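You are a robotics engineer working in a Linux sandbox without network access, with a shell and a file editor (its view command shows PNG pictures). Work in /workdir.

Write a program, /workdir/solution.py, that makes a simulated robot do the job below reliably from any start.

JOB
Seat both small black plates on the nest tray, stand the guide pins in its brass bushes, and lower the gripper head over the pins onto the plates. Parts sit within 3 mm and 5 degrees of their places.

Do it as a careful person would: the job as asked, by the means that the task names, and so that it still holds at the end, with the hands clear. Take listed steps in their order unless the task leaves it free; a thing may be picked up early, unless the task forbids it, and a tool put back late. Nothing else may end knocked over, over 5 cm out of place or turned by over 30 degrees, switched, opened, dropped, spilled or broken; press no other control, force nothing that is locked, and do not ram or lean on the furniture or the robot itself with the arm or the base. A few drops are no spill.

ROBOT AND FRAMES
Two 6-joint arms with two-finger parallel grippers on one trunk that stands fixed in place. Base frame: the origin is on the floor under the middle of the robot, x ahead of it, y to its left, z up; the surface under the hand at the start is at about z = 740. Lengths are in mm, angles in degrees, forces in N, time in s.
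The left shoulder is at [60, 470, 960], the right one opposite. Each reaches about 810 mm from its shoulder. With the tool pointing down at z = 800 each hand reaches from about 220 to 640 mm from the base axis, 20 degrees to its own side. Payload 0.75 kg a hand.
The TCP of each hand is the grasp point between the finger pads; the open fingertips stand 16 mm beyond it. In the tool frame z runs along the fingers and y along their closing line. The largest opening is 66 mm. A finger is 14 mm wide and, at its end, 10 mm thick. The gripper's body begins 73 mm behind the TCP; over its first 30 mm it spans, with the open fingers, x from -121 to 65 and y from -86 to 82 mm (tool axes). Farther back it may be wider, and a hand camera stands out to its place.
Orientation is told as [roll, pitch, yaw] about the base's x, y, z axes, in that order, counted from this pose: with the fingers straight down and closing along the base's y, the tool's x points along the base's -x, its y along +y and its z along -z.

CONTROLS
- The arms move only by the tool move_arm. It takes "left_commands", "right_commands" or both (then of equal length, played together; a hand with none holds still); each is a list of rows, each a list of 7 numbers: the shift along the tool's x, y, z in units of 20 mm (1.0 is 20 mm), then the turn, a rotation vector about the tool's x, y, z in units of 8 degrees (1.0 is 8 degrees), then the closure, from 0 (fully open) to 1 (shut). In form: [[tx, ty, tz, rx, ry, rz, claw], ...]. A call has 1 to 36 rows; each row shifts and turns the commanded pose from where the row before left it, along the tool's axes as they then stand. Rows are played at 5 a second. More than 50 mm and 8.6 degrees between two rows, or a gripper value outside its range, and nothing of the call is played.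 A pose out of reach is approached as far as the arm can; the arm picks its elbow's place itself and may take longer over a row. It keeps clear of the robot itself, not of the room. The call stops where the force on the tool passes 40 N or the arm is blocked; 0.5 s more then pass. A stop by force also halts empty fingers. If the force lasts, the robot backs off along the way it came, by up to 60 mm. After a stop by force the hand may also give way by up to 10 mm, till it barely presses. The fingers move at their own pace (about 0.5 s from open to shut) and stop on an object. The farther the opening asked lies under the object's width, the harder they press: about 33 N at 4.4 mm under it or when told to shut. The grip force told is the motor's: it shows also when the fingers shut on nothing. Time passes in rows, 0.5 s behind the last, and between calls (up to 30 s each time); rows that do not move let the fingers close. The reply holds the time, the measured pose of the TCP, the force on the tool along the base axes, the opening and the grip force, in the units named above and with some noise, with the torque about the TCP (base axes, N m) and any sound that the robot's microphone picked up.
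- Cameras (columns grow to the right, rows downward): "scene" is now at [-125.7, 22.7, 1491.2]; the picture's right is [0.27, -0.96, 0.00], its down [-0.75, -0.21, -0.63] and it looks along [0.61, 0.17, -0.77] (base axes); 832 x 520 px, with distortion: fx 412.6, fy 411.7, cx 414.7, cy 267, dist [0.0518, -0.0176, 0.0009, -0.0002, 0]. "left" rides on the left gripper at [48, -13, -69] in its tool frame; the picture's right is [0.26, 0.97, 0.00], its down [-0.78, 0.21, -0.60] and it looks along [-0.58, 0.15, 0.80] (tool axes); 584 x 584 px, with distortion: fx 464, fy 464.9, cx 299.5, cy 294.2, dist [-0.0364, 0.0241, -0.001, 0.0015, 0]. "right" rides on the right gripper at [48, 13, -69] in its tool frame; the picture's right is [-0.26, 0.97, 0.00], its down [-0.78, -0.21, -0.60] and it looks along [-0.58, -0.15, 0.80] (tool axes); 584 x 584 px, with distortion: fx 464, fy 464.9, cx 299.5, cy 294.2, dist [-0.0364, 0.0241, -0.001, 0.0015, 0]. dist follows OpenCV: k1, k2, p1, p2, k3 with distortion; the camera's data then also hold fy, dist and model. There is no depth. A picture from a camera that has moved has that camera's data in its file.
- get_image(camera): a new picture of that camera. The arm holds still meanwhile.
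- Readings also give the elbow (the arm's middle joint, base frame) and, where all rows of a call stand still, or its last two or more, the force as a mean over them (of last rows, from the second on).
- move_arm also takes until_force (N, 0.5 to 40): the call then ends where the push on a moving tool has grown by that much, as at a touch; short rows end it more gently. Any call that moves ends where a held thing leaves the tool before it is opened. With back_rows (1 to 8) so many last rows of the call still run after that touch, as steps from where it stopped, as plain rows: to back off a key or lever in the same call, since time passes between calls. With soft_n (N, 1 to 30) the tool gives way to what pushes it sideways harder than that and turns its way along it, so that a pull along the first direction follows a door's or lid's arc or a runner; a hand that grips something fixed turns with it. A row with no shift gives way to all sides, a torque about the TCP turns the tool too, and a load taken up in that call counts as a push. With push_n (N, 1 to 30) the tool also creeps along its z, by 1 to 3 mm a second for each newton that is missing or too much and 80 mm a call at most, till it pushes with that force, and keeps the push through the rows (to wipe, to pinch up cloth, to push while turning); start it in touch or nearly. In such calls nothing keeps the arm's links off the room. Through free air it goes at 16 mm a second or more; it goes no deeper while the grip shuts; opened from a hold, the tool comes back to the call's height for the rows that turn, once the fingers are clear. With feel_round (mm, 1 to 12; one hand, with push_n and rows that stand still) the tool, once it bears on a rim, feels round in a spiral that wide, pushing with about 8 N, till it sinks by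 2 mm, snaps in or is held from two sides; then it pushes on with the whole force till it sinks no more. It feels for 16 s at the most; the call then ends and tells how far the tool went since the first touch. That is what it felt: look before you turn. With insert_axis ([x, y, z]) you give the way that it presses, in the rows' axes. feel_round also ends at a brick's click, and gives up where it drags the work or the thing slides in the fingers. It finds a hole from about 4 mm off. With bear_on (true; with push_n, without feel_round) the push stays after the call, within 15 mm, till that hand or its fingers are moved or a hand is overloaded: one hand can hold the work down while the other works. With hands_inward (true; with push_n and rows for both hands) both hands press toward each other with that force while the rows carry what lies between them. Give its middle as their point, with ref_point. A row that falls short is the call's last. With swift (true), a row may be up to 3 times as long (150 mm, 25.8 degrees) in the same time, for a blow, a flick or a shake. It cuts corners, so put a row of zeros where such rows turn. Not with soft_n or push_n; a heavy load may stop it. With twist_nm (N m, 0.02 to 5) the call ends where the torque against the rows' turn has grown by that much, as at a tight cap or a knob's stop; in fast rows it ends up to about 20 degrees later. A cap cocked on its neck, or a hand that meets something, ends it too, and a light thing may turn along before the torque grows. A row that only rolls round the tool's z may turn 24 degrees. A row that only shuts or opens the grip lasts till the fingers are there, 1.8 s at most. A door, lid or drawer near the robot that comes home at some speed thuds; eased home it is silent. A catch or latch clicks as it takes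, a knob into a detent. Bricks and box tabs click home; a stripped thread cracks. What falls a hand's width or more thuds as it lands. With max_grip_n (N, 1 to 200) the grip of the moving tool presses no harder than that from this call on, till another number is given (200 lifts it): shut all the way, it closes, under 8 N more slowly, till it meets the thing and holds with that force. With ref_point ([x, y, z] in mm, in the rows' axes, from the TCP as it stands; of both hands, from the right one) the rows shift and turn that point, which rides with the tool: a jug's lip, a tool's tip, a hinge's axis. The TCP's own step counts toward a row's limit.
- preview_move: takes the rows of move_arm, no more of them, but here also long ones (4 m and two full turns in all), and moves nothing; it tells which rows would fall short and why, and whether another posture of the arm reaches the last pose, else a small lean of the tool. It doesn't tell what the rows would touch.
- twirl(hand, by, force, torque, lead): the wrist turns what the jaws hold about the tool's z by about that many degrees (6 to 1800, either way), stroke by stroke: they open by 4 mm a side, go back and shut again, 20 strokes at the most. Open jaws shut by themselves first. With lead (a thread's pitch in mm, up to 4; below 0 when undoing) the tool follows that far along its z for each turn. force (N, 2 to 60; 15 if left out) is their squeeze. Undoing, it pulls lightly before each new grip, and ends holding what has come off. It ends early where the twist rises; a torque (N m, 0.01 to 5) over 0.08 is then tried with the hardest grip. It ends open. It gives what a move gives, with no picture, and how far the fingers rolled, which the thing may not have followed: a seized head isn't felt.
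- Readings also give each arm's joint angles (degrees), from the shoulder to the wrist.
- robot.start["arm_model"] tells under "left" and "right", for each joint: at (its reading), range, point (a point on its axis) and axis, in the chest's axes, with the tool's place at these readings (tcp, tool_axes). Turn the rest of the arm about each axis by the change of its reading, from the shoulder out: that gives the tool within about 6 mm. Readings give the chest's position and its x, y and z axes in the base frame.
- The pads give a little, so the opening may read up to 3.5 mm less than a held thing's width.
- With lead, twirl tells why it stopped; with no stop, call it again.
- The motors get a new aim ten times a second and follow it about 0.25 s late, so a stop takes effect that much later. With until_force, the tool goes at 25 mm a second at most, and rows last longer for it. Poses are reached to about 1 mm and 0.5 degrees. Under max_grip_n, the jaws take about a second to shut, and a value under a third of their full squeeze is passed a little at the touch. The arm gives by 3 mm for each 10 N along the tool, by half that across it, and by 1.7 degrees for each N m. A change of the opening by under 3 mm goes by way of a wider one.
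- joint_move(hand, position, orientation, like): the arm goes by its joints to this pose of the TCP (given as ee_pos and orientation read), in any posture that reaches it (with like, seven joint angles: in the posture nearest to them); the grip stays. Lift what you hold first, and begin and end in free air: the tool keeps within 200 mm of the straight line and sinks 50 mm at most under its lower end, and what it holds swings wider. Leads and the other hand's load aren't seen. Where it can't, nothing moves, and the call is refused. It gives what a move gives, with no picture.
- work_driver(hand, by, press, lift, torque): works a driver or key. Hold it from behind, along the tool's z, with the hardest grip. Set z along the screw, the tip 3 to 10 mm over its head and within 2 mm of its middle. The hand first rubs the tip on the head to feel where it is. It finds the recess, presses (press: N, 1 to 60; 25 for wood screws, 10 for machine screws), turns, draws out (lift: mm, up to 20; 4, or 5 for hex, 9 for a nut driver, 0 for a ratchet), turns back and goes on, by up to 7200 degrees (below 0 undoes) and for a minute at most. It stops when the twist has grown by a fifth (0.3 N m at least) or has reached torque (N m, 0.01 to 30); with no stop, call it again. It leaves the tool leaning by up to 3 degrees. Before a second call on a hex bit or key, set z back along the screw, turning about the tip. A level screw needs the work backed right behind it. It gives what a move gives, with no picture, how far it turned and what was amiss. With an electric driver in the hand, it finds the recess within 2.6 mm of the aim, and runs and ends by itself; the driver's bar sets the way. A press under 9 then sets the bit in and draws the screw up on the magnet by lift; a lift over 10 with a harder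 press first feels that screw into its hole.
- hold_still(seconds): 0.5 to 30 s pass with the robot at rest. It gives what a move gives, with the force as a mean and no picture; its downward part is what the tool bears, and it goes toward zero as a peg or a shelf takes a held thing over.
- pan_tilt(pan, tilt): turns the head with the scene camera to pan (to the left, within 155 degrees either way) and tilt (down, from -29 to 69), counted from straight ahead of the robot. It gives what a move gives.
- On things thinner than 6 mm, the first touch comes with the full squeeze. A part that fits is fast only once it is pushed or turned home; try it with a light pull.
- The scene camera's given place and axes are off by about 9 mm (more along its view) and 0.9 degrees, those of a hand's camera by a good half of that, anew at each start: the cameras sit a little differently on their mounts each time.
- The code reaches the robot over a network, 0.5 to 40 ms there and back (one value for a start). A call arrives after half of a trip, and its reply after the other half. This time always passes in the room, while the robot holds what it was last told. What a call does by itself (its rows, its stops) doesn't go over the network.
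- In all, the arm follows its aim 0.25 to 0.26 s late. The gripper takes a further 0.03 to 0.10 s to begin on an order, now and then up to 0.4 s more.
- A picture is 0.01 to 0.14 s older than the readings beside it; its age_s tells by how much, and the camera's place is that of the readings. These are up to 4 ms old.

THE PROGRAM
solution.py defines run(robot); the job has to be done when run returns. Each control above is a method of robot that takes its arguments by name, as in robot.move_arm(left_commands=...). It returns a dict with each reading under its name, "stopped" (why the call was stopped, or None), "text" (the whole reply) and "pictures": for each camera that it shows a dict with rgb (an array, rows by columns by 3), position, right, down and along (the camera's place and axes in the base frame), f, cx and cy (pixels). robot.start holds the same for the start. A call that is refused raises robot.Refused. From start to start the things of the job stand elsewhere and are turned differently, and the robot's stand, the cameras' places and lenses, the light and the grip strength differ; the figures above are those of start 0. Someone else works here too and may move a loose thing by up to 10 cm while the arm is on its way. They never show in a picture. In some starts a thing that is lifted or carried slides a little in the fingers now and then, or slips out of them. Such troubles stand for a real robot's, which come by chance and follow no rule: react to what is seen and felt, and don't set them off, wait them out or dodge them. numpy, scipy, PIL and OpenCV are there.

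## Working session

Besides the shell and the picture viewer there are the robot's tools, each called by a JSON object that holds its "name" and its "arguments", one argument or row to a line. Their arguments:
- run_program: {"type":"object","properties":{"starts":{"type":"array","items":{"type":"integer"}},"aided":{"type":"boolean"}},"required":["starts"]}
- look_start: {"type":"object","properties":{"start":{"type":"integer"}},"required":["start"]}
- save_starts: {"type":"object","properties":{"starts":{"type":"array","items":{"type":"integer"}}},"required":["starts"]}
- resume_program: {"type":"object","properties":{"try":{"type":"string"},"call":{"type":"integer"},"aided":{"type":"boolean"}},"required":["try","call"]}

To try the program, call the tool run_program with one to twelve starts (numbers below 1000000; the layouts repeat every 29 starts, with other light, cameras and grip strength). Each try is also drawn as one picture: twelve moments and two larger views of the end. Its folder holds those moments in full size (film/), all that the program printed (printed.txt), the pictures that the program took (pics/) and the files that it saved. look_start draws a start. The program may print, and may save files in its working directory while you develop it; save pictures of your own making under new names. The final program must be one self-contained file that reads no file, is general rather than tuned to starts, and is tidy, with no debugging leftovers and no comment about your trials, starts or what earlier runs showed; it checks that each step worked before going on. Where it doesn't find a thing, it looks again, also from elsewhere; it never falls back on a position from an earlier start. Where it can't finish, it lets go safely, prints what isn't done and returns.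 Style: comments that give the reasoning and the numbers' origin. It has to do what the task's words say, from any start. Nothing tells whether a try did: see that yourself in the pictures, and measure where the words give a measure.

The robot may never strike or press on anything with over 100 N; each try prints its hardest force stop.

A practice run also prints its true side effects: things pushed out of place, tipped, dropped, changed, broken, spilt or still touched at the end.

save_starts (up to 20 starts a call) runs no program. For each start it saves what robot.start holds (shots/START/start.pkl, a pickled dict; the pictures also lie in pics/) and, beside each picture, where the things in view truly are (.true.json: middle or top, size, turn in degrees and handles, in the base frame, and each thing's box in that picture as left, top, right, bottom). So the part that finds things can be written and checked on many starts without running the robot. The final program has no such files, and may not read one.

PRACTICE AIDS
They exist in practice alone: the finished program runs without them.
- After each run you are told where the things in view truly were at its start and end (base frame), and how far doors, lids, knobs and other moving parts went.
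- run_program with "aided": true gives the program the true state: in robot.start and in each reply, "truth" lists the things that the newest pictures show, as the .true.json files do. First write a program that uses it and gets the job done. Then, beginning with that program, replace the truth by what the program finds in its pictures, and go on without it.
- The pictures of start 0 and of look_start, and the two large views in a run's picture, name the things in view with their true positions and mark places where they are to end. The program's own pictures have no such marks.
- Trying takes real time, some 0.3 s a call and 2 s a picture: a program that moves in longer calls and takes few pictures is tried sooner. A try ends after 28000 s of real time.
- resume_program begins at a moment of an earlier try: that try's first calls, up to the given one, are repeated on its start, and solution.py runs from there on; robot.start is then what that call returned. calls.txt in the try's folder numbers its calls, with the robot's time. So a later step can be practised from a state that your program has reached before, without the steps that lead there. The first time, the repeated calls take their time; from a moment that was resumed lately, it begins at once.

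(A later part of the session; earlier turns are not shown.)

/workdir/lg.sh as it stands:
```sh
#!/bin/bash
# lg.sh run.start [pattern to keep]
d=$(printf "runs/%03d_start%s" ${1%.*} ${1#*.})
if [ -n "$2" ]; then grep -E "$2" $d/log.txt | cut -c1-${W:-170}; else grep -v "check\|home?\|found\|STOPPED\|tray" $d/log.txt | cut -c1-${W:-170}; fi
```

{"name": "run_program", "arguments": {
  "starts": [4,18,19,20,21,22,23,24],
  "aided": true
}}

```text
start 4: the program ran to its end; ended at 455 s after 232 calls; force stops 0; side effects: none; picture: runs/027_start4/film.png
truly, at the start (base frame, mm): small black plate middle [453.0, 194.0, 744.0], turned 52.0 degrees; guide pin middle [313.0, -84.0, 792.0], turned -80.0 degrees; small black plate middle [568.0, 7.0, 744.0], turned -106.0 degrees; guide pin middle [363.0, -75.0, 792.0], turned -80.0 degrees; gripper head middle [628.0, 160.0, 785.0], turned 85.0 degrees; pin block middle [338.0, -80.0, 752.0], turned -80.0 degrees; case middle [320.0, -205.0, 748.0], turned -87.0 degrees; case middle [440.0, -205.0, 748.0], turned -92.0 degrees; ribbed rest middle [455.0, 15.0, 748.0], turned -90.0 degrees; nest tray middle [315.0, 140.0, 757.0], turned -90.0 degrees; brown mailer left inner wall middle [353.0, -339.0, 741.0], turned to -0.0 degrees (shut 90.0, open 0.0); blue plug middle [324.0, 351.0, 746.0], turned -90.0 degrees; red plug middle [392.0, 351.0, 746.0], turned -90.0 degrees; brown mailer left wall top middle [353.0, -370.0, 741.0], turned to -0.0 degrees (shut 90.0, open 0.0); yellow plug middle [256.0, 351.0, 746.0], turned -90.0 degrees; brown mailer left outer wall middle [353.0, -402.0, 741.0], turned to -0.0 degrees (shut 90.0, open 0.0)
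truly, at the end (base frame, mm): small black plate middle [315.0, 172.0, 772.0], turned 90.0 degrees; guide pin middle [315.0, 224.0, 801.0], turned 30.0 degrees; small black plate middle [315.0, 108.0, 772.0], turned 90.0 degrees; guide pin middle [315.0, 56.0, 801.0], turned -90.0 degrees; gripper head middle [315.0, 140.0, 821.0], turned -89.0 degrees; brown mailer middle [353.0, -515.0, 741.0], turned -90.0 degrees; brown mailer front wall middle [279.0, -515.0, 741.0], turned to 0.0 degrees (shut 90.0, open 0.0); blue plug middle [358.0, 441.0, 746.0], turned -90.0 degrees; yellow plug middle [290.0, 441.0, 746.0], turned -90.0 degrees; brown mailer right front ear middle [280.0, -615.0, 741.0], turned to -0.0 degrees (shut 90.0, open 0.0); brown mailer back wall middle [428.0, -515.0, 741.0], turned to -0.0 degrees (shut 90.0, open 0.0); brown mailer right outer wall middle [353.0, -628.0, 741.0], turned to -0.0 degrees (shut 90.0, open 0.0); red plug middle [426.0, 441.0, 746.0], turned -90.0 degrees; brown mailer left front ear middle [280.0, -415.0, 741.0], turned to -0.0 degrees (shut 90.0, open 0.0); brown mailer left outer wall middle [353.0, -402.0, 741.0], turned to -0.0 degrees (shut 90.0, open 0.0); brown mailer right back ear middle [426.0, -615.0, 741.0], turned to 0.0 degrees (shut 90.0, open 0.0)
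truly, parts that move: brown mailer left inner wall turns from 90 (shut) to 0 (open) degrees: -0 at the start, -0 to -0 on the way, -0 at the end; brown mailer left wall top turns from 90 (shut) to 0 (open) degrees: -0 at the start, -0 to -0 on the way, -0 at the end; brown mailer left outer wall turns from 90 (shut) to 0 (open) degrees: -0 at the start, -0 to -0 on the way, -0 at the end; brown mailer front wall turns from 90 (shut) to 0 (open) degrees: 0 at the start, 0 to 0 on the way, 0 at the end; brown mailer back wall turns from 90 (shut) to 0 (open) degrees: -0 at the start, -0 to -0 on the way, -0 at the end; brown mailer left front ear turns from 90 (shut) to 0 (open) degrees: -0 at the start, -0 to -0 on the way, -0 at the end; brown mailer right back ear turns from 90 (shut) to 0 (open) degrees: 0 at the start, 0 to 0 on the way, 0 at the end; brown mailer left back ear turns from 90 (shut) to 0 (open) degrees: 0 at the start, 0 to 0 on the way, 0 at the end
The plates are seated, the pins stand in the bushes, and the head rests on the plates.
calls 233 pics 50 cpu 83

start 18: the program ran to its end; ended at 750 s after 433 calls; force stops 0; side effects: teach head is still touched; picture: runs/027_start18/film.png
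truly, at the start (base frame, mm): small black plate middle [446.0, -12.0, 759.0], turned 142.0 degrees; guide pin middle [293.0, -44.0, 792.0], turned -59.0 degrees; small black plate middle [425.0, -120.0, 744.0], turned -91.0 degrees; guide pin middle [336.0, -19.0, 792.0], turned -59.0 degrees; gripper head middle [664.0, 124.0, 785.0], turned 86.0 degrees; case middle [320.0, -205.0, 748.0], turned -87.0 degrees; pin block middle [315.0, -31.0, 752.0], turned -59.0 degrees; case middle [419.0, -202.0, 748.0], turned -85.0 degrees; nest tray middle [315.0, 140.0, 757.0], turned -90.0 degrees; brown mailer left inner wall middle [353.0, -339.0, 741.0], turned to -0.0 degrees (shut 90.0, open 0.0); ribbed rest middle [463.0, 24.0, 748.0], turned -91.0 degrees; brown mailer left wall top middle [353.0, -370.0, 741.0], turned to -0.0 degrees (shut 90.0, open 0.0); blue plug middle [324.0, 351.0, 746.0], turned -90.0 degrees; yellow plug middle [256.0, 351.0, 746.0], turned -90.0 degrees; red plug middle [392.0, 351.0, 746.0], turned -90.0 degrees; brown mailer left outer wall middle [353.0, -402.0, 741.0], turned to -0.0 degrees (shut 90.0, open 0.0)
truly, at the end (base frame, mm): small black plate middle [315.0, 108.0, 772.0], turned -90.0 degrees; guide pin middle [315.0, 224.0, 801.0], turned -36.0 degrees; small black plate middle [315.0, 172.0, 772.0], turned 90.0 degrees; guide pin middle [315.0, 56.0, 801.0], turned 28.0 degrees; gripper head middle [646.0, 129.0, 853.0], turned 86.0 degrees; parking stand middle [555.0, 145.0, 761.0], turned -90.0 degrees; ribbed rest middle [463.0, 24.0, 748.0], turned -91.0 degrees; brown mailer middle [353.0, -515.0, 741.0], turned -90.0 degrees; brown mailer front wall middle [279.0, -515.0, 741.0], turned to 0.0 degrees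 (shut 90.0, open 0.0); brown mailer back wall middle [428.0, -515.0, 741.0], turned to -0.0 degrees (shut 90.0, open 0.0); brown mailer right front ear middle [280.0, -615.0, 741.0], turned to -0.0 degrees (shut 90.0, open 0.0); brown mailer right outer wall middle [353.0, -628.0, 741.0], turned to -0.0 degrees (shut 90.0, open 0.0); brown mailer left front ear middle [280.0, -415.0, 741.0], turned to -0.0 degrees (shut 90.0, open 0.0); piping chart middle [739.0, 405.0, 860.0], turned -90.0 degrees; brown mailer left outer wall middle [353.0, -402.0, 741.0], turned to -0.0 degrees (shut 90.0, open 0.0); brown mailer right back ear middle [426.0, -615.0, 741.0], turned to 0.0 degrees (shut 90.0, open 0.0)
truly, parts that move: brown mailer left inner wall turns from 90 (shut) to 0 (open) degrees: -0 at the start, -0 to -0 on the way, -0 at the end; brown mailer left wall top turns from 90 (shut) to 0 (open) degrees: -0 at the start, -0 to -0 on the way, -0 at the end; brown mailer left outer wall turns from 90 (shut) to 0 (open) degrees: -0 at the start, -0 to -0 on the way, -0 at the end; brown mailer front wall turns from 90 (shut) to 0 (open) degrees: 0 at the start, 0 to 0 on the way, 0 at the end; brown mailer back wall turns from 90 (shut) to 0 (open) degrees: -0 at the start, -0 to -0 on the way, -0 at the end; brown mailer right front ear turns from 90 (shut) to 0 (open) degrees: -0 at the start, -0 to -0 on the way, -0 at the end; brown mailer right outer wall turns from 90 (shut) to 0 (open) degrees: -0 at the start, -0 to -0 on the way, -0 at the end; brown mailer left front ear turns from 90 (shut) to 0 (open) degrees: -0 at the start, -0 to -0 on the way, -0 at the end
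Trouble: the left arm finds no free way.
Trouble: the left arm finds no free way.
Trouble: the left arm finds no free way.
Trouble: the left arm finds no free way.
Trouble: the left arm finds no free way.
Trouble: the left arm finds no free way.
Trouble: the left arm finds no free way.
Trouble: the left arm finds no free way.
Trouble: the left arm finds no free way.
Trouble: the left arm finds no free way.
Trouble: the left arm finds no free way.
Trouble: the left arm finds no free way.
Trouble: the left arm finds no free way.
Trouble: the left arm finds no free way.
Trouble: the left arm finds no free way.
Trouble: the left arm finds no free way.
Trouble: the left arm finds no free way.
Trouble: the left arm finds no free way.
Trouble: the left arm finds no free way.
Trouble: the left arm finds no free way.
Trouble: the left arm finds no free way.
Trouble: the left arm finds no free way.
Trouble: the left arm finds no free way.
Trouble: the left arm finds no free way.
Trouble: the left arm finds no free way.
Trouble: the left arm finds no free way.
Trouble: the left arm finds no free way.
Trouble: the left arm finds no free way.
Trouble: the left arm finds no free way.
Trouble: the left arm finds no free way.
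Trouble: the left arm finds no free way.
Trouble: the left arm finds no free way.
Trouble: the left arm finds no free way.
Trouble: the left arm finds no free way.
Trouble: the left arm finds no free way.
Trouble: the left arm finds no free way.
Trouble: the left arm finds no free way.
Trouble: the left arm finds no free way.
Trouble: the left arm finds no free way.
Trouble: the left arm finds no free way.
Trouble: the left arm finds no free way.
Trouble: the left arm finds no free way.
Trouble: the left arm finds no free way.
Trouble: the left arm finds no free way.
Trouble: the left arm finds no free way.
Trouble: the left arm finds no free way.
Stopped because too much has gone wrong. Not in place: head.
The hands aren't parked: the left arm finds no free way.
calls 434 pics 102 cpu 223

start 19: the program ran to its end; ended at 586 s after 393 calls; force stops 0; side effects: teach head is still touched; picture: runs/027_start19/film.png
truly, at the start (base frame, mm): small black plate middle [502.0, 93.0, 744.0], turned -43.0 degrees; guide pin middle [323.0, -102.0, 792.0], turned -83.0 degrees; small black plate middle [493.0, -210.0, 752.0], turned 50.0 degrees; guide pin middle [373.0, -96.0, 792.0], turned -83.0 degrees; gripper head middle [620.0, -69.0, 785.0], turned -111.0 degrees; nest tray middle [365.0, 90.0, 757.0], turned -90.0 degrees; pin block middle [348.0, -99.0, 752.0], turned -83.0 degrees; case middle [370.0, -255.0, 748.0], turned -87.0 degrees; yellow plug middle [306.0, 301.0, 746.0], turned -90.0 degrees; blue plug middle [374.0, 301.0, 746.0], turned -90.0 degrees; ribbed rest middle [505.0, -35.0, 748.0], turned -90.0 degrees; red plug middle [442.0, 301.0, 746.0], turned -90.0 degrees; parking stand middle [605.0, 95.0, 761.0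], turned -90.0 degrees; case middle [476.0, -288.0, 748.0], turned -97.0 degrees; yellow plug middle [340.0, 391.0, 746.0], turned -90.0 degrees; brown mailer left inner wall middle [403.0, -389.0, 741.0], turned to -0.0 degrees (shut 90.0, open 0.0)
truly, at the end (base frame, mm): small black plate middle [365.0, 122.0, 772.0], turned 90.0 degrees; guide pin middle [365.0, 174.0, 801.0], turned -15.0 degrees; small black plate middle [365.0, 58.0, 772.0], turned 90.0 degrees; guide pin middle [365.0, 6.0, 801.0], turned 90.0 degrees; gripper head middle [611.0, -75.0, 843.0], turned -112.0 degrees; ribbed rest middle [505.0, -35.0, 748.0], turned -90.0 degrees; parking stand middle [605.0, 95.0, 761.0], turned -90.0 degrees; case middle [476.0, -288.0, 748.0], turned -97.0 degrees; pin block middle [347.0, -99.0, 752.0], turned -82.0 degrees; yellow plug middle [340.0, 391.0, 746.0], turned -90.0 degrees; blue plug middle [408.0, 391.0, 746.0], turned -90.0 degrees; nest tray middle [365.0, 90.0, 757.0], turned -90.0 degrees; case middle [370.0, -255.0, 748.0], turned -87.0 degrees; red plug middle [476.0, 391.0, 746.0], turned -90.0 degrees; yellow plug middle [306.0, 301.0, 746.0], turned -90.0 degrees; blue plug middle [374.0, 301.0, 746.0], turned -90.0 degrees
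truly, parts that move: brown mailer left inner wall turns from 90 (shut) to 0 (open) degrees: -0 at the start, -0 to -0 on the way, -0 at the end; brown mailer front wall turns from 90 (shut) to 0 (open) degrees: 0 at the start, 0 to 0 on the way, 0 at the end; brown mailer left front ear turns from 90 (shut) to 0 (open) degrees: -0 at the start, -0 to -0 on the way, -0 at the end; brown mailer left outer wall turns from 90 (shut) to 0 (open) degrees: -0 at the start, -0 to -0 on the way, -0 at the end; brown mailer left wall top turns from 90 (shut) to 0 (open) degrees: -0 at the start, -0 to -0 on the way, -0 at the end; brown mailer right front ear turns from 90 (shut) to 0 (open) degrees: -0 at the start, -0 to -0 on the way, -0 at the end; brown mailer left back ear turns from 90 (shut) to 0 (open) degrees: 0 at the start, 0 to 0 on the way, 0 at the end; brown mailer back wall turns from 90 (shut) to 0 (open) degrees: -0 at the start, -0 to -0 on the way, -0 at the end
Trouble: the fingers didn't get hold of the plate.
Trouble: the right arm finds no free way.
Trouble: the right arm finds no free way.
Trouble: the right arm finds no free way.
Trouble: the right arm finds no free way.
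Trouble: the right arm finds no free way.
Trouble: the right arm finds no free way.
Trouble: the right arm finds no free way.
Trouble: the right arm finds no free way.
Trouble: the right arm finds no free way.
Trouble: the right arm finds no free way.
Trouble: the right arm finds no free way.
Trouble: the right arm finds no free way.
Trouble: the right arm finds no free way.
Trouble: the right arm finds no free way.
Trouble: the right arm finds no free way.
Trouble: the right arm finds no free way.
Trouble: the right arm finds no free way.
Trouble: the right arm finds no free way.
Trouble: the right arm finds no free way.
Trouble: the right arm finds no free way.
Trouble: the right arm finds no free way.
Trouble: the right arm finds no free way.
Trouble: the right arm finds no free way.
Trouble: the right arm finds no free way.
Trouble: the right arm finds no free way.
Trouble: the right arm finds no free way.
Trouble: the right arm finds no free way.
Trouble: the right arm finds no free way.
Trouble: the right arm finds no free way.
Trouble: the right arm finds no free way.
Trouble: the right arm finds no free way.
Trouble: the right arm finds no free way.
Trouble: the right arm finds no free way.
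Trouble: the right arm finds no free way.
Trouble: the right arm finds no free way.
Trouble: the right arm finds no free way.
Trouble: the right arm finds no free way.
Trouble: the right arm finds no free way.
Trouble: the right arm finds no free way.
Trouble: the right arm finds no free way.
Trouble: the right arm finds no free way.
Trouble: the right arm finds no free way.
Trouble: the right arm finds no free way.
Trouble: the right arm finds no free way.
Trouble: the right arm finds no free way.
Trouble: the right arm finds no free way.
Trouble: the right arm finds no free way.
Trouble: the right arm finds no free way.
Trouble: the right arm finds no free way.
Trouble: the right arm finds no free way.
Stopped because too much has gone wrong. Not in place: head.
The hands aren't parked: the right arm finds no free way.
calls 394 pics 99 cpu 121

start 20: the program ran to its end; ended at 572 s after 306 calls; force stops 0; side effects: none; picture: runs/027_start20/film.png
truly, at the start (base frame, mm): small black plate middle [508.0, -136.0, 753.0], turned 146.0 degrees; guide pin middle [301.0, -68.0, 792.0], turned -114.0 degrees; small black plate middle [444.0, 149.0, 752.0], turned 112.0 degrees; guide pin middle [347.0, -89.0, 792.0], turned -114.0 degrees; gripper head middle [624.0, 74.0, 789.0], turned 26.0 degrees; nest tray middle [315.0, 140.0, 757.0], turned -90.0 degrees; pin block middle [324.0, -79.0, 752.0], turned -114.0 degrees; case middle [320.0, -205.0, 748.0], turned -87.0 degrees; ribbed rest middle [438.0, 45.0, 748.0], turned -96.0 degrees; case middle [499.0, -221.0, 748.0], turned -80.0 degrees; blue plug middle [324.0, 351.0, 746.0], turned -90.0 degrees; red plug middle [392.0, 351.0, 746.0], turned -90.0 degrees; yellow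 plug middle [256.0, 351.0, 746.0], turned -90.0 degrees; parking stand middle [569.0, 105.0, 761.0], turned -104.0 degrees; brown mailer left inner wall middle [353.0, -339.0, 741.0], turned to -0.0 degrees (shut 90.0, open 0.0); brown mailer left wall top middle [353.0, -370.0, 741.0], turned to -0.0 degrees (shut 90.0, open 0.0)
truly, at the end (base frame, mm): small black plate middle [315.0, 108.0, 772.0], turned 90.0 degrees; guide pin middle [315.0, 224.0, 801.0], turned 22.0 degrees; small black plate middle [315.0, 172.0, 772.0], turned 90.0 degrees; guide pin middle [314.0, 56.0, 801.0], turned 104.0 degrees; gripper head middle [314.0, 141.0, 821.0], turned -90.0 degrees; brown mailer middle [353.0, -515.0, 741.0], turned -90.0 degrees; brown mailer front wall middle [279.0, -515.0, 741.0], turned to 0.0 degrees (shut 90.0, open 0.0); blue plug middle [358.0, 441.0, 746.0], turned -90.0 degrees; yellow plug middle [290.0, 441.0, 746.0], turned -90.0 degrees; brown mailer back wall middle [428.0, -515.0, 741.0], turned to -0.0 degrees (shut 90.0, open 0.0); brown mailer right front ear middle [280.0, -615.0, 741.0], turned to -0.0 degrees (shut 90.0, open 0.0); red plug middle [426.0, 441.0, 746.0], turned -90.0 degrees; brown mailer right outer wall middle [353.0, -628.0, 741.0], turned to -0.0 degrees (shut 90.0, open 0.0); brown mailer left front ear middle [280.0, -415.0, 741.0], turned to -0.0 degrees (shut 90.0, open 0.0); brown mailer left outer wall middle [353.0, -402.0, 741.0], turned to -0.0 degrees (shut 90.0, open 0.0); brown mailer right back ear middle [426.0, -615.0, 741.0], turned to 0.0 degrees (shut 90.0, open 0.0)
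truly, parts that move: brown mailer left inner wall turns from 90 (shut) to 0 (open) degrees: -0 at the start, -0 to -0 on the way, -0 at the end; brown mailer left wall top turns from 90 (shut) to 0 (open) degrees: -0 at the start, -0 to -0 on the way, -0 at the end; brown mailer front wall turns from 90 (shut) to 0 (open) degrees: 0 at the start, 0 to 0 on the way, 0 at the end; brown mailer back wall turns from 90 (shut) to 0 (open) degrees: -0 at the start, -0 to -0 on the way, -0 at the end; brown mailer right front ear turns from 90 (shut) to 0 (open) degrees: -0 at the start, -0 to -0 on the way, -0 at the end; brown mailer right outer wall turns from 90 (shut) to 0 (open) degrees: -0 at the start, -0 to -0 on the way, -0 at the end; brown mailer left front ear turns from 90 (shut) to 0 (open) degrees: -0 at the start, -0 to -0 on the way, -0 at the end; brown mailer left outer wall turns from 90 (shut) to 0 (open) degrees: -0 at the start, -0 to -0 on the way, -0 at the end
The plates are seated, the pins stand in the bushes, and the head rests on the plates.
calls 307 pics 55 cpu 114

start 21: the program ran to its end; ended at 532 s after 275 calls; force stops 0; side effects: none; picture: runs/027_start21/film.png
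truly, at the start (base frame, mm): small black plate middle [455.0, 91.0, 744.0], turned -118.0 degrees; guide pin middle [305.0, -65.0, 792.0], turned -89.0 degrees; small black plate middle [412.0, -218.0, 752.0], turned -173.0 degrees; guide pin middle [355.0, -64.0, 792.0], turned -89.0 degrees; gripper head middle [625.0, -81.0, 785.0], turned -175.0 degrees; nest tray middle [315.0, 90.0, 757.0], turned -90.0 degrees; red plug middle [392.0, 302.0, 746.0], turned -90.0 degrees; case middle [320.0, -255.0, 748.0], turned -87.0 degrees; parking stand middle [555.0, 95.0, 761.0], turned -90.0 degrees; blue plug middle [324.0, 302.0, 746.0], turned -90.0 degrees; ribbed rest middle [455.0, -35.0, 748.0], turned -90.0 degrees; case middle [458.0, -299.0, 748.0], turned -88.0 degrees; pin block middle [330.0, -64.0, 752.0], turned -89.0 degrees; yellow plug middle [256.0, 302.0, 746.0], turned -90.0 degrees; brown mailer left inner wall middle [353.0, -389.0, 741.0], turned to -0.0 degrees (shut 90.0, open 0.0); blue plug middle [358.0, 392.0, 746.0], turned -90.0 degrees
truly, at the end (base frame, mm): small black plate middle [315.0, 122.0, 772.0], turned -90.0 degrees; guide pin middle [315.0, 174.0, 801.0], turned -96.0 degrees; small black plate middle [314.0, 58.0, 772.0], turned -90.0 degrees; guide pin middle [315.0, 6.0, 801.0], turned -90.0 degrees; gripper head middle [315.0, 90.0, 821.0], turned -90.0 degrees; brown mailer middle [353.0, -565.0, 741.0], turned -90.0 degrees; brown mailer front wall middle [279.0, -565.0, 741.0], turned to 0.0 degrees (shut 90.0, open 0.0); brown mailer left outer wall middle [353.0, -452.0, 741.0], turned to -0.0 degrees (shut 90.0, open 0.0); brown mailer left front ear middle [280.0, -465.0, 741.0], turned to -0.0 degrees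 (shut 90.0, open 0.0); brown mailer left wall top middle [353.0, -420.0, 741.0], turned to -0.0 degrees (shut 90.0, open 0.0); brown mailer back wall middle [428.0, -565.0, 741.0], turned to -0.0 degrees (shut 90.0, open 0.0); brown mailer left back ear middle [426.0, -465.0, 741.0], turned to 0.0 degrees (shut 90.0, open 0.0); blue plug middle [358.0, 392.0, 746.0], turned -90.0 degrees; yellow plug middle [290.0, 392.0, 746.0], turned -90.0 degrees; brown mailer left inner wall middle [353.0, -389.0, 741.0], turned to -0.0 degrees (shut 90.0, open 0.0); red plug middle [426.0, 392.0, 746.0], turned -90.0 degrees
truly, parts that move: brown mailer left inner wall turns from 90 (shut) to 0 (open) degrees: -0 at the start, -0 to -0 on the way, -0 at the end; brown mailer left wall top turns from 90 (shut) to 0 (open) degrees: -0 at the start, -0 to -0 on the way, -0 at the end; brown mailer front wall turns from 90 (shut) to 0 (open) degrees: 0 at the start, 0 to 0 on the way, 0 at the end; brown mailer left outer wall turns from 90 (shut) to 0 (open) degrees: -0 at the start, -0 to -0 on the way, -0 at the end; brown mailer left front ear turns from 90 (shut) to 0 (open) degrees: -0 at the start, -0 to -0 on the way, -0 at the end; brown mailer back wall turns from 90 (shut) to 0 (open) degrees: -0 at the start, -0 to -0 on the way, -0 at the end; brown mailer left back ear turns from 90 (shut) to 0 (open) degrees: 0 at the start, 0 to 0 on the way, 0 at the end; brown mailer right front ear turns from 90 (shut) to 0 (open) degrees: -0 at the start, -0 to -0 on the way, -0 at the end
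The plates are seated, the pins stand in the bushes, and the head rests on the plates.
calls 276 pics 51 cpu 87

start 22: the program ran to its end; ended at 603 s after 310 calls; force stops 0; side effects: none; picture: runs/027_start22/film.png
truly, at the start (base frame, mm): small black plate middle [544.0, 118.0, 760.0], turned 102.0 degrees; guide pin middle [402.0, -20.0, 792.0], turned -99.0 degrees; small black plate middle [473.0, -105.0, 744.0], turned 81.0 degrees; guide pin middle [452.0, -27.0, 792.0], turned -99.0 degrees; gripper head middle [676.0, 156.0, 793.0], turned -117.0 degrees; pin block middle [427.0, -24.0, 752.0], turned -99.0 degrees; case middle [420.0, -205.0, 748.0], turned -87.0 degrees; nest tray middle [415.0, 140.0, 757.0], turned -90.0 degrees; case middle [540.0, -205.0, 748.0], turned -92.0 degrees; yellow plug middle [356.0, 351.0, 746.0], turned -90.0 degrees; brown mailer left inner wall middle [453.0, -339.0, 741.0], turned to -0.0 degrees (shut 90.0, open 0.0); blue plug middle [424.0, 351.0, 746.0], turned -90.0 degrees; ribbed rest middle [553.0, 126.0, 748.0], turned -92.0 degrees; brown mailer left wall top middle [453.0, -370.0, 741.0], turned to -0.0 degrees (shut 90.0, open 0.0); red plug middle [492.0, 351.0, 746.0], turned -90.0 degrees; brown mailer left front ear middle [380.0, -415.0, 741.0], turned to -0.0 degrees (shut 90.0, open 0.0)
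truly, at the end (base frame, mm): small black plate middle [415.0, 172.0, 772.0], turned -90.0 degrees; guide pin middle [415.0, 224.0, 801.0], turned 180.0 degrees; small black plate middle [415.0, 108.0, 772.0], turned 90.0 degrees; guide pin middle [415.0, 56.0, 801.0], turned -168.0 degrees; gripper head middle [415.0, 141.0, 821.0], turned -90.0 degrees; brown mailer front wall middle [379.0, -515.0, 741.0], turned to 0.0 degrees (shut 90.0, open 0.0); yellow plug middle [390.0, 441.0, 746.0], turned -90.0 degrees; brown mailer right front ear middle [380.0, -615.0, 741.0], turned to -0.0 degrees (shut 90.0, open 0.0); brown mailer left front ear middle [380.0, -415.0, 741.0], turned to -0.0 degrees (shut 90.0, open 0.0); brown mailer middle [453.0, -515.0, 741.0], turned -90.0 degrees; blue plug middle [458.0, 441.0, 746.0], turned -90.0 degrees; brown mailer right outer wall middle [453.0, -628.0, 741.0], turned to -0.0 degrees (shut 90.0, open 0.0); brown mailer left outer wall middle [453.0, -402.0, 741.0], turned to -0.0 degrees (shut 90.0, open 0.0); yellow plug middle [356.0, 351.0, 746.0], turned -90.0 degrees; brown mailer right wall top middle [453.0, -660.0, 741.0], turned to -0.0 degrees (shut 90.0, open 0.0); brown mailer left wall top middle [453.0, -370.0, 741.0], turned to -0.0 degrees (shut 90.0, open 0.0)
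truly, parts that move: brown mailer left inner wall turns from 90 (shut) to 0 (open) degrees: -0 at the start, -0 to -0 on the way, -0 at the end; brown mailer left wall top turns from 90 (shut) to 0 (open) degrees: -0 at the start, -0 to -0 on the way, -0 at the end; brown mailer left front ear turns from 90 (shut) to 0 (open) degrees: -0 at the start, -0 to -0 on the way, -0 at the end; brown mailer front wall turns from 90 (shut) to 0 (open) degrees: 0 at the start, 0 to 0 on the way, 0 at the end; brown mailer right front ear turns from 90 (shut) to 0 (open) degrees: -0 at the start, -0 to -0 on the way, -0 at the end; brown mailer right outer wall turns from 90 (shut) to 0 (open) degrees: -0 at the start, -0 to -0 on the way, -0 at the end; brown mailer left outer wall turns from 90 (shut) to 0 (open) degrees: -0 at the start, -0 to -0 on the way, -0 at the end; brown mailer right wall top turns from 90 (shut) to 0 (open) degrees: -0 at the start, -0 to -0 on the way, -0 at the end
The plates are seated, the pins stand in the bushes, and the head rests on the plates.
calls 311 pics 60 cpu 124

start 23: the program ran to its end; ended at 2849 s after 1563 calls; force stops 0; side effects: none; picture: runs/027_start23/film.png
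truly, at the start (base frame, mm): small black plate middle [584.0, 103.0, 744.0], turned -159.0 degrees; guide pin middle [315.0, 71.0, 792.0], turned -98.0 degrees; small black plate middle [310.0, -35.0, 752.0], turned -58.0 degrees; guide pin middle [365.0, 64.0, 792.0], turned -98.0 degrees; gripper head middle [520.0, -10.0, 785.0], turned -175.0 degrees; nest tray middle [315.0, 240.0, 757.0], turned -90.0 degrees; ribbed rest middle [455.0, 115.0, 748.0], turned -90.0 degrees; parking stand middle [555.0, 245.0, 761.0], turned -90.0 degrees; red plug middle [392.0, 452.0, 746.0], turned -90.0 degrees; blue plug middle [324.0, 452.0, 746.0], turned -90.0 degrees; pin block middle [340.0, 68.0, 752.0], turned -98.0 degrees; yellow plug middle [256.0, 452.0, 746.0], turned -90.0 degrees; case middle [317.0, -108.0, 748.0], turned -98.0 degrees; blue plug middle [358.0, 542.0, 746.0], turned -90.0 degrees; case middle [440.0, -105.0, 748.0], turned -92.0 degrees; red plug middle [426.0, 542.0, 746.0], turned -90.0 degrees
truly, at the end (base frame, mm): small black plate middle [418.0, 207.0, 756.0], turned 7.0 degrees; guide pin middle [315.0, 71.0, 792.0], turned -98.0 degrees; small black plate middle [315.0, 208.0, 772.0], turned 90.0 degrees; guide pin middle [365.0, 64.0, 792.0], turned -98.0 degrees; gripper head middle [520.0, -10.0, 785.0], turned -175.0 degrees; blue plug middle [358.0, 542.0, 746.0], turned -90.0 degrees; yellow plug middle [290.0, 542.0, 746.0], turned -90.0 degrees; brown mailer right front ear middle [280.0, -514.0, 741.0], turned to -0.0 degrees (shut 90.0, open 0.0); brown mailer right outer wall middle [353.0, -527.0, 741.0], turned to -0.0 degrees (shut 90.0, open 0.0); blue plug middle [324.0, 452.0, 746.0], turned -90.0 degrees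; brown mailer right wall top middle [353.0, -560.0, 741.0], turned to -0.0 degrees (shut 90.0, open 0.0); red plug middle [392.0, 452.0, 746.0], turned -90.0 degrees; brown mailer right inner wall middle [353.0, -591.0, 741.0], turned to -0.0 degrees (shut 90.0, open 0.0); yellow plug middle [256.0, 452.0, 746.0], turned -90.0 degrees; red plug middle [426.0, 542.0, 746.0], turned -90.0 degrees; brown mailer right back ear middle [426.0, -514.0, 741.0], turned to 0.0 degrees (shut 90.0, open 0.0)
truly, parts that move: brown mailer right outer wall turns from 90 (shut) to 0 (open) degrees: -0 at the start, -0 to -0 on the way, -0 at the end; brown mailer right wall top turns from 90 (shut) to 0 (open) degrees: -0 at the start, -0 to -0 on the way, -0 at the end; brown mailer right front ear turns from 90 (shut) to 0 (open) degrees: -0 at the start, -0 to -0 on the way, -0 at the end; brown mailer right inner wall turns from 90 (shut) to 0 (open) degrees: -0 at the start, -0 to -0 on the way, -0 at the end; brown mailer right back ear turns from 90 (shut) to 0 (open) degrees: 0 at the start, 0 to 0 on the way, 0 at the end; brown mailer front wall turns from 90 (shut) to 0 (open) degrees: 0 at the start, 0 to 0 on the way, 0 at the end; brown mailer back wall turns from 90 (shut) to 0 (open) degrees: -0 at the start, -0 to -0 on the way, -0 at the end; brown mailer right lid wing turns from 90 (shut) to 0 (open) degrees: 0 at the start, 0 to 0 on the way, 0 at the end
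t was.
Trouble: the plate is no longer where it was.
Trouble: the plate is no longer where it was.
Trouble: the plate is no longer where it was.
Trouble: the plate is no longer where it was.
Trouble: the plate is no longer where it was.
Trouble: the plate is no longer where it was.
Trouble: the plate is no longer where it was.
Trouble: the plate is no longer where it was.
Trouble: the plate is no longer where it was.
Trouble: the plate is no longer where it was.
Trouble: the plate is no longer where it was.
Trouble: the plate is no longer where it was.
Trouble: the plate is no longer where it was.
Trouble: the plate is no longer where it was.
Trouble: the plate is no longer where it was.
Trouble: the plate is no longer where it was.
Trouble: the plate is no longer where it was.
Trouble: the plate is no longer where it was.
Trouble: the plate is no longer where it was.
Trouble: the plate is no longer where it was.
Trouble: the plate is no longer where it was.
Trouble: the plate is no longer where it was.
Trouble: the plate is no longer where it was.
Trouble: the plate is no longer where it was.
Trouble: the plate is no longer where it was.
Trouble: the plate is no longer where it was.
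Trouble: the plate is no longer where it was.
Trouble: the plate is no longer where it was.
Trouble: the plate is no longer where it was.
Trouble: the plate is no longer where it was.
Trouble: the plate is no longer where it was.
Trouble: the plate is no longer where it was.
Trouble: the plate is no longer where it was.
Trouble: the plate is no longer where it was.
Trouble: the plate is no longer where it was.
Trouble: the plate is no longer where it was.
Trouble: the plate is no longer where it was.
Trouble: the plate is no longer where it was.
Trouble: the plate is no longer where it was.
Trouble: the plate is no longer where it was.
Trouble: the plate is no longer where it was.
Trouble: the plate is no longer where it was.
Trouble: the plate is no longer where it was.
Trouble: the plate is no longer where it was.
Trouble: the plate is no longer where it was.
Trouble: the plate is no longer where it was.
Trouble: the plate is no longer where it was.
Trouble: the plate is no longer where it was.
Trouble: the plate is no longer where it was.
Trouble: the plate is no longer where it was.
Trouble: the plate is no longer where it was.
Trouble: the plate is no longer where it was.
Stopped because too much has gone wrong. Not in place: plate, pin, head.
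calls 1564 pics 299 cpu 570

start 24: the program ran to its end; ended at 496 s after 216 calls; force stops 0; side effects: none; picture: runs/027_start24/film.png
truly, at the start (base frame, mm): small black plate middle [525.0, 5.0, 760.0], turned 23.0 degrees; guide pin middle [291.0, -9.0, 792.0], turned -114.0 degrees; small black plate middle [302.0, -123.0, 753.0], turned -169.0 degrees; guide pin middle [337.0, -30.0, 792.0], turned -114.0 degrees; gripper head middle [562.0, 157.0, 760.0], turned -122.0 degrees; case middle [325.0, -201.0, 748.0], turned -82.0 degrees; pin block middle [314.0, -19.0, 752.0], turned -114.0 degrees; parking stand middle [460.0, 216.0, 761.0], turned -99.0 degrees; case middle [440.0, -205.0, 748.0], turned -92.0 degrees; red plug middle [392.0, 351.0, 746.0], turned -90.0 degrees; blue plug middle [324.0, 351.0, 746.0], turned -90.0 degrees; nest tray middle [315.0, 140.0, 757.0], turned -90.0 degrees; ribbed rest middle [499.0, -13.0, 748.0], turned -73.0 degrees; red plug middle [426.0, 441.0, 746.0], turned -90.0 degrees; yellow plug middle [256.0, 351.0, 746.0], turned -90.0 degrees; brown mailer left inner wall middle [353.0, -339.0, 741.0], turned to -0.0 degrees (shut 90.0, open 0.0)
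truly, at the end (base frame, mm): small black plate middle [543.0, 13.0, 753.0], turned 17.0 degrees; guide pin middle [291.0, -9.0, 792.0], turned -114.0 degrees; small black plate middle [315.0, 172.0, 772.0], turned 90.0 degrees; guide pin middle [337.0, -30.0, 792.0], turned -114.0 degrees; gripper head middle [562.0, 157.0, 760.0], turned -122.0 degrees; brown mailer middle [353.0, -515.0, 741.0], turned -90.0 degrees; brown mailer front wall middle [279.0, -515.0, 741.0], turned to 0.0 degrees (shut 90.0, open 0.0); blue plug middle [358.0, 441.0, 746.0], turned -90.0 degrees; yellow plug middle [290.0, 441.0, 746.0], turned -90.0 degrees; brown mailer back wall middle [428.0, -515.0, 741.0], turned to -0.0 degrees (shut 90.0, open 0.0); brown mailer right front ear middle [280.0, -615.0, 741.0], turned to -0.0 degrees (shut 90.0, open 0.0); brown mailer right outer wall middle [353.0, -628.0, 741.0], turned to -0.0 degrees (shut 90.0, open 0.0); red plug middle [426.0, 441.0, 746.0], turned -90.0 degrees; brown mailer left front ear middle [280.0, -415.0, 741.0], turned to -0.0 degrees (shut 90.0, open 0.0); brown mailer left outer wall middle [353.0, -402.0, 741.0], turned to -0.0 degrees (shut 90.0, open 0.0); brown mailer right back ear middle [426.0, -615.0, 741.0], turned to 0.0 degrees (shut 90.0, open 0.0)
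truly, parts that move: brown mailer left inner wall turns from 90 (shut) to 0 (open) degrees: -0 at the start, -0 to -0 on the way, -0 at the end; brown mailer front wall turns from 90 (shut) to 0 (open) degrees: 0 at the start, 0 to 0 on the way, 0 at the end; brown mailer back wall turns from 90 (shut) to 0 (open) degrees: -0 at the start, -0 to -0 on the way, -0 at the end; brown mailer right front ear turns from 90 (shut) to 0 (open) degrees: -0 at the start, -0 to -0 on the way, -0 at the end; brown mailer left front ear turns from 90 (shut) to 0 (open) degrees: -0 at the start, -0 to -0 on the way, -0 at the end; brown mailer right outer wall turns from 90 (shut) to 0 (open) degrees: -0 at the start, -0 to -0 on the way, -0 at the end; brown mailer left outer wall turns from 90 (shut) to 0 (open) degrees: -0 at the start, -0 to -0 on the way, -0 at the end; brown mailer right back ear turns from 90 (shut) to 0 (open) degrees: 0 at the start, 0 to 0 on the way, 0 at the end
Trouble: the right arm was stopped on its way: stopped in row 10 (right hand): the held thing left the tool; the commanded pose is now the measured one.
Trouble: the plate slipped out of the fingers.
Trouble: no hand can bring the plate to its place.
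Trouble: no hand can bring the plate to its place.
Stopped because no hand can bring the plate to its place. Not in place: plate, pin, head.
calls 217 pics 54 cpu 112
```

```bash
cd /workdir && for r in 18 19; do W=180 ./lg.sh 27.$r | grep -A14 "PLAN head" | head -18; echo; done; W=180 ./lg.sh 27.23 "." | grep -v "check\|STOPPED\|tray" | sed -n '9,60p'
```

```text
[272] PLAN head 0 9.12 ('left', 44, 45, 60)
[278] hover head 0.83 259 moved [-0.1  0.   0.1] ([664.0, 124.0, 785.0], 86.0, 0)
[283] down [-0.8 -0.9 -0.8 -0.1 -0.1 -0.2] [-7.1  5.4  2.2]
[285] hover head 0.75 83 moved [ 0.5 -0.2 -0.7] ([664.0, 124.0, 785.0], 86.0, 0)
[286] shut 43.70 [-1.  -1.1  0.6] [-6.6  5.4  1.4]
[291] held 0.21 0.48 92 w 43.60 [-21.5  -0.2  15.3   1.    4.   -0. ] [655.4 130.5 803. ] ([649.0, 128.0, 811.0], 86.0, 3)
[291] PUT False 6.47 61.60 [96.  96.  45.4]
[291] MISHAP the left arm finds no free way
[298] held 0.60 0.60 88 w 43.60 [ 3.2 -0.  -5.8 -0.9  0.3 -0.2] [651.8 131.4 824.5] ([645.0, 131.0, 825.0], 86.0, 5)
[298] PUT False 6.47 61.60 [96.  96.  45.4]
[298] MISHAP the left arm finds no free way
[303] held 0.66 0.66 94 w 43.60 [-0.2 -0.1  0.1 -1.   0.2 -0.7] [651.8 131.3 828.8] ([643.0, 132.0, 829.0], 86.0, 5)
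[303] PUT True 0.00 61.60 [-0.  -0.  81.4]
[303] MISHAP the left arm finds no free way
[307] held 0.80 0.80 93 w 43.60 [-0.  -0.7 -0.5 -0.9  0.8 -1. ] [652.4 130.7 832.6] ([644.0, 132.0, 833.0], 86.0, 5)

[224] PLAN head 0 12.26 ('right', 40, 44, 56)
[230] hover head 0.88 181 moved [-0.6 -0.3 -1.1] ([620.0, -69.0, 785.0], -111.0, 0)
[237] down [-0.2 -0.9 -2.1 -0.2 -0.1 -0.1] [0.7 0.9 0.5]
[239] hover head 0.66 96 moved [-0.7  0.4 -0.5] ([620.0, -69.0, 785.0], -111.0, 0)
[240] shut 39.60 [ 0.6 -1.4 -1.6] [ 1.1 -0.6  4.6]
[246] held 0.77 0.77 94 w 39.60 [ 0.5 -0.1  0.   0.1  1.5  0.4] [613.1 -67.3 818.2] ([607.0, -77.0, 819.0], -111.0, 9)
[246] PUT True 1.28 57.60 [-0.  -0.  81.4]
[246] MISHAP the right arm finds no free way
[249] held 0.77 0.77 96 w 39.60 [-0.  -0.   0.  -0.   0.1  0. ] [613.3 -67.1 819.4] ([608.0, -77.0, 821.0], -111.0, 9)
[249] PUT True 1.28 57.60 [-0.  -0.  81.4]
[249] MISHAP the right arm finds no free way
[252] held 0.76 0.76 94 w 39.60 [ 0.   0.  -0.   0.  -0.1 -0. ] [613.3 -67.2 820. ] ([608.0, -77.0, 822.0], -111.0, 9)
[252] PUT True 1.28 57.60 [-0.  -0.  81.4]
[252] MISHAP the right arm finds no free way
[255] held 0.77 0.77 96 w 39.60 [ 0.  0. -0. -0. -0.  0.] [613.7 -67.  822.4] ([608.0, -77.0, 823.0], -111.0, 9)

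[70]   found case 0.97 [447.9 -99.7 746.7] [ -0.1   0.2 -91. ] ([440.0, -105.0, 748.0], -92.0, 0)
[70]   found case 0.93 [ 324.8 -104.6  747. ] [ 0.1  0.2 82.9] ([317.0, -108.0, 748.0], -98.0, 0)
[70]   found pin block 0.81 [345.6  71.1 751.4] [  0.1   0.3 172.8] None
[70]   found rest 0.95 [460.  120.7 746.3] [-0.1  0.1 90.8] None
[70]   found stand 0.92 [557.9 252.4 758.9] [ -0.1   0.2 -89.2] None
[70]   home? pin 0.24 371 [316.9 327.3 800.7]
[70]   home? pin 0.25 396 [319.2 160.4 799.6]
[70]   home? pin 0.81 400 [370.6  67.7 791.6]
[70]   found pin 0.81 [370.6  67.7 791.6] [  0.1  -0.1 172.8] ([365.0, 64.0, 792.0], -98.0, 0)
[70]   home? pin 0.24 371 [316.9 327.3 800.7]
[70]   home? pin 0.25 396 [319.2 160.4 799.6]
[70]   home? pin 0.76 387 [320.9  73.9 791.9]
[70]   found pin 0.76 [320.9  73.9 791.9] [ -0.4   0.2 172.8] ([315.0, 71.0, 792.0], -98.0, 0)
[70] PLAN plate 1 2.98 ('left', 46, 25, 58)
[76] hover plate 0.89 91 moved [ 0.6  0.7 -0.5] ([310.0, -35.0, 752.0], -58.0, 22)
[80] down [-3.4  0.8  3.8  0.2 -0.  -0.4] [-2.  1.  6.]
[82] hover plate 0.84 99 moved [ 0.6 -0.2  0.5] ([310.0, -35.0, 752.0], -58.0, 22)
[83] shut 44.60 [-4.1  1.   3.3] [-0.8  1.2 -0.7]
[86] held 0.84 0.84 91 w 44.60 [ 0.9  0.4 -0.9  1.1  0.3 -0.1] [315.9 -29.6 794.8] ([309.0, -33.0, 794.0], -58.0, 22)
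[86] PUT True 0.00 62.60 [  0.5 -32.   32. ]
[91] held 0.82 0.82 93 w 44.60 [-0.6 -0.3  0.3 -0.9  0.   0.3] [318.1 209.4 791.8] ([315.0, 206.0, 792.0], 90.0, 1)
[98] near [ 0.5 -0.3  6.8  0.1 -0.2 -0. ] [-2.2  2.1 -0.7]
[99]   sink [ 1.3 -1.4  5.7 -0.2 -0.2 -0. ] [-0.9  1.2  0.2]
[100]   sink [ 1.6 -1.5  6.  -0.3 -0.4 -0. ] [-1.5  1.   0.9]
[100] down [ 1.6 -1.5  3.  -0.3 -0.4 -0. ] [-1.5  1.   0.9]
[102] near [-0.1  0.1  7.2  0.   0.  -0. ] [ 2.7 -1.4 -3.6]
[103]   sink [-0.3  0.1  2.3 -0.3 -0.2 -0.2] [0.2 0.4 6.1]
[103] down [-0.3  0.1 -0.7 -0.3 -0.2 -0.2] [0.2 0.4 6.1]
[107] after 0.93 95 [-0.2  0.1 -0.5] tilt 0.08 True ([315.0, 208.0, 772.0], 90.0, 0)
[107] PLAN plate 0 1.70 ('left', 46, 24, 62)
[114] hover plate 0.95 119 moved [-0.3  0.3 -1. ] ([584.0, 103.0, 744.0], -159.0, 0)
[120] down [-0.1  0.  -0.1 -0.1 -0.  -0.2] [-6.6  3.2  2.3]
[122] hover plate 0.95 123 moved [-0.4 -0.  -0.6] ([584.0, 103.0, 744.0], -159.0, 0)
[123] shut 45.30 [0.2 0.  0.6] [-5.3  3.   3.7]
[126] held 0.93 0.93 116 w 45.30 [ 0.6 -0.  -0.2  0.  -0.  -0.3] [587.5 110.3 783.6] ([583.0, 103.0, 785.0], -159.0, 0)
[126] PUT True 0.50 59.30 [-0.5 32.  32. ]
[127] MISHAP the left arm was stopped on its way: stopped in row 4 (left hand): the held thing left the tool; the commanded pose is now the measured one
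[140]   home? plate 0.56 54 [318.1 275.2 771.4]
[140]   found plate 0.90 [562.4  94.5 743.1] [ -0.2  -3.6 138.3] ([557.0, 87.0, 744.0], -132.0, 0)
[140] PLAN plate 0 1.80 ('left', 46, 11, 62)
[145] hover plate 0.94 104 moved [-0.5 -0.6 -3. ] ([557.0, 87.0, 744.0], -132.0, 0)
[149] down [ 1.6  0.2  2.2  0.4 -0.2 -0. ] [ 1.5 -1.2 -0.6]
[151] hover plate 0.96 113 moved [ 0.2 -0.4  0.8] ([557.0, 87.0, 744.0], -132.0, 0)
[152] shut 45.30 [ 1.3 -0.4  2.5] [ 5.3 -3.3  0. ]
[156] held 0.90 0.90 107 w 45.30 [-0.8  0.2  0.5  0.1  0.1  0.3] [562.8  93.9 788.6] ([557.0, 87.0, 789.0], -132.0, 0)
[156] PUT True 0.86 59.30 [-0.5 32.  32. ]
[157] MISHAP the left arm was stopped on its way: stopped in row 17 (left hand): the held thing left the tool; the commanded pose is now the measured one
[171]   home? plate 0.60 341 [316.7 274.9 772.2]
[171]   found plate 0.81 [447.7 -86.8 763. ] [-2.1  2.1 88.1] ([418.0, 207.0, 756.0], 7.0, 165)
[171] PLAN plate 0 8.22 ('right', 46, 3, 62)
[177] hover plate 0.28 104 moved [-0.6  0.2  1.5] ([418.0, 207.0, 756.0], 7.0, 165)
[177] MISHAP the plate is no longer where it was
```

```bash
cd /workdir && W=180 ./lg.sh 27.24 "." | grep -v "check\|STOPPED\|tray\|home" | sed -n '1,70p'; cat t47.py; cat top.py
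```

```text
[72]   found head 0.89 [559.5 162.4 759.1] [81.5 45.7 45.3] ([562.0, 157.0, 760.0], -122.0, 90)
[72]   found plate 0.87 [523.6  10.1 758.8] [ -0.7  -1.6 113.1] ([525.0, 5.0, 760.0], 23.0, 0)
[72]   found plate 0.91 [ 300.3 -119.4  752.4] [-11.9   4.  100.4] ([302.0, -123.0, 753.0], -169.0, 11)
[72]   found case 0.97 [ 439.  -200.7  747.3] [ -0.2   0.  -91.5] ([440.0, -205.0, 748.0], -92.0, 0)
[72]   found case 0.93 [ 323.4 -196.9  747.3] [ 0.1  0.2 98.1] ([325.0, -201.0, 748.0], -82.0, 0)
[72]   found pin block 0.85 [311.2 -15.4 751.9] [  0.3   0.5 156.4] None
[72]   found rest 0.96 [497.9  -7.2 746.6] [ -0.1  -0.2 107.2] None
[72]   found stand 0.94 [456.9 220.9 759.6] [ 0.1  0.1 81.7] None
[72]   found pin 0.80 [334.2 -25.2 792.5] [  1.   -0.1 156.4] ([337.0, -30.0, 792.0], -114.0, 0)
[72]   found pin 0.72 [288.3  -5.8 792.5] [  0.1   1.4 156.4] ([291.0, -9.0, 792.0], -114.0, 0)
[72] PLAN plate 0 9.02 ('right', 46, 14, 62)
[77] hover plate 0.96 148 moved [ 1.   0.7 -0.2] ([302.0, -123.0, 753.0], -169.0, 11)
[80] down [ 0.1  0.   0.1  0.1  0.2 -0.1] [-2.5 -2.7  1.7]
[82] hover plate 0.88 136 moved [-0.4 -0.1 -0.3] ([302.0, -123.0, 753.0], -169.0, 11)
[83] shut 45.10 [ 0.3 -0.2 -0.3] [-1.4 -0.7  1.7]
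[86] held 0.86 0.86 127 w 45.10 [-1.5  0.2 -0.1  0.1 -0.4 -0. ] [ 301.4 -117.3  798.1] ([302.0, -122.0, 797.0], -169.0, 11)
[86] PUT False 6.39 63.10 [ 0.   0.  35.3]
[88] MISHAP the right arm was stopped on its way: stopped in row 10 (right hand): the held thing left the tool; the commanded pose is now the measured one
[102]   found plate 0.95 [358.8  40.7 754.2] [  4.3  14.  -87.8] ([361.0, 37.0, 755.0], -178.0, 13)
[102] PLAN plate 0 1.88 ('left', 46, 14, 62)
[108] hover plate 0.94 104 moved [-0.1 -0.6 -0.1] ([361.0, 37.0, 755.0], -178.0, 13)
[112] down [-0.3 -1.8 -1.7 -0.4 -0.2  0.1] [-2.3  2.8  2.5]
[114] hover plate 0.88 89 moved [ 0.2 -0.4 -0.2] ([361.0, 37.0, 755.0], -178.0, 13)
[115] shut 45.60 [-0.1 -1.8 -1.8] [-1.3  1.9  1.8]
[118] held 0.86 0.86 80 w 45.60 [ 1.1  0.1 -0.9 -0.7 -0.  -0.4] [358.7  43.1 797.2] ([361.0, 39.0, 797.0], -177.0, 14)
[118] PUT True 0.05 63.60 [-0.1 32.  32. ]
[123] held 0.85 0.85 80 w 45.60 [-0.1 -0.   0.2  0.   0.1  0. ] [313.5 174.  793.9] ([316.0, 171.0, 794.0], 90.0, 0)
[125] near [-0.   0.2  6.6  0.3 -0.  -0.2] [-2.1  1.5  0.8]
[126]   sink [ 0.7  0.4  5.4 -0.   0.3  0.1] [-2.6  1.6 -0.2]
[127]   sink [ 0.5  0.7  4.5 -0.1  0.1  0.1] [-1.4  1.2 -1.1]
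[127] down [ 0.5  0.7  1.5 -0.1  0.1  0.1] [-1.4  1.2 -1.1]
[128] FELT [-0.7  0.6 -0.4  0.2 -1.1 -0.1] [-1.5  1.8  0.2]
[132] after 0.92 101 [-0.6 -0.1 -0.5] tilt 0.07 True ([315.0, 172.0, 772.0], 90.0, 0)
[132] PLAN plate 0 1.44 ('left', 46, 24, 62)
[138] hover plate 0.96 129 moved [ 0.1 -1.   1.5] ([525.0, 5.0, 760.0], 23.0, 0)
[143] down [-0.1 -0.5 -1.3  0.2  0.2 -0.2] [-6.8  6.1  0.5]
[145] hover plate 0.91 133 moved [-1.  -0.3 -0.4] ([525.0, 5.0, 760.0], 23.0, 0)
[146] shut 45.20 [ 1.1 -0.5 -0.2] [ 1.3 -0.8  0.3]
[149] MISHAP the plate slipped out of the fingers
[163]   found plate 0.89 [541.2  16.7 751. ] [ 16.4  22.1 105.4] ([543.0, 13.0, 753.0], 17.0, 23)
[163] PLAN plate 0 inf None
[172]   found plate 0.90 [541.1  16.6 750.5] [ 16.3  22.1 105.3] ([543.0, 13.0, 753.0], 17.0, 23)
[172] MISHAP no hand can bring the plate to its place
[184] PLAN plate 0 inf None
[193]   found plate 0.90 [541.1  17.2 750.3] [ 16.5  22.  105.3] ([543.0, 13.0, 753.0], 17.0, 23)
[193] MISHAP no hand can bring the plate to its place
[205] PLAN plate 0 inf None
[214]   found plate 0.89 [541.3  16.9 750.7] [ 16.3  22.1 105.4] ([543.0, 13.0, 753.0], 17.0, 23)
from t35 import *
job=state(sys.argv[1],int(sys.argv[2])); S=SHAPES[sys.argv[3]]
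for t in job.of(S):
    if job.placed(t): continue
    print(t.middle,t.pose[:3,2],t.pose[:3,0],'tray',job.tray.middle); R=job.relief(t)
    for arm in job.arms.values():
        print(arm.side,'pick',dict(Counter(why(arm,g,S,t.pose@m,R) for g in GRIPS[S] for m in SYMMETRIES[S])))
        for goal in job.vacant(S): print('   put',dict(Counter(why(arm,g,S,goal@m,R) for g in GRIPS[S] for m in SYMMETRIES[S])))
from t32 import *
def top(tray,TH,extra=(),s=1.0,box=(230,830,-330,400),title=''):
    x0,x1,y0,y1=box; im=np.full((int((x1-x0)*s),int((y1-y0)*s),3),255,'u1')
    px=lambda P:np.c_[(y1-P[:,1])*s,(x1-P[:,0])*s].round().astype('i4')
    for b in furniture(tray)[:-3]: cv2.polylines(im,[cv2.convexHull(px(b))],True,(180,180,180))
    for t in [tray]+TH:
        col={'head':(0,0,220),'plate':(0,0,0),'pin':(200,0,0)}.get(t.shape.name,(0,140,0))
        for so in t.shape.solids: cv2.polylines(im,[cv2.convexHull(px(carry(t.pose,so.corners)))],True,col,1,cv2.LINE_AA)
    for sh in SHOULDER.values():
        for r in(600,670,740): cv2.circle(im,tuple(map(int,px(sh[None])[0])),int(r*s),(255,200,150))
    for P,col in extra:
        for p in px(P): cv2.circle(im,tuple(map(int,p)),1,col,-1)
    cv2.putText(im,title,(5,20),0,.7,(0,0,0),2); return im
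if __name__=='__main__':
    grid([top(*world(s),s=.9,title=str(s)) for s in map(int,sys.argv[1:])],3)
```

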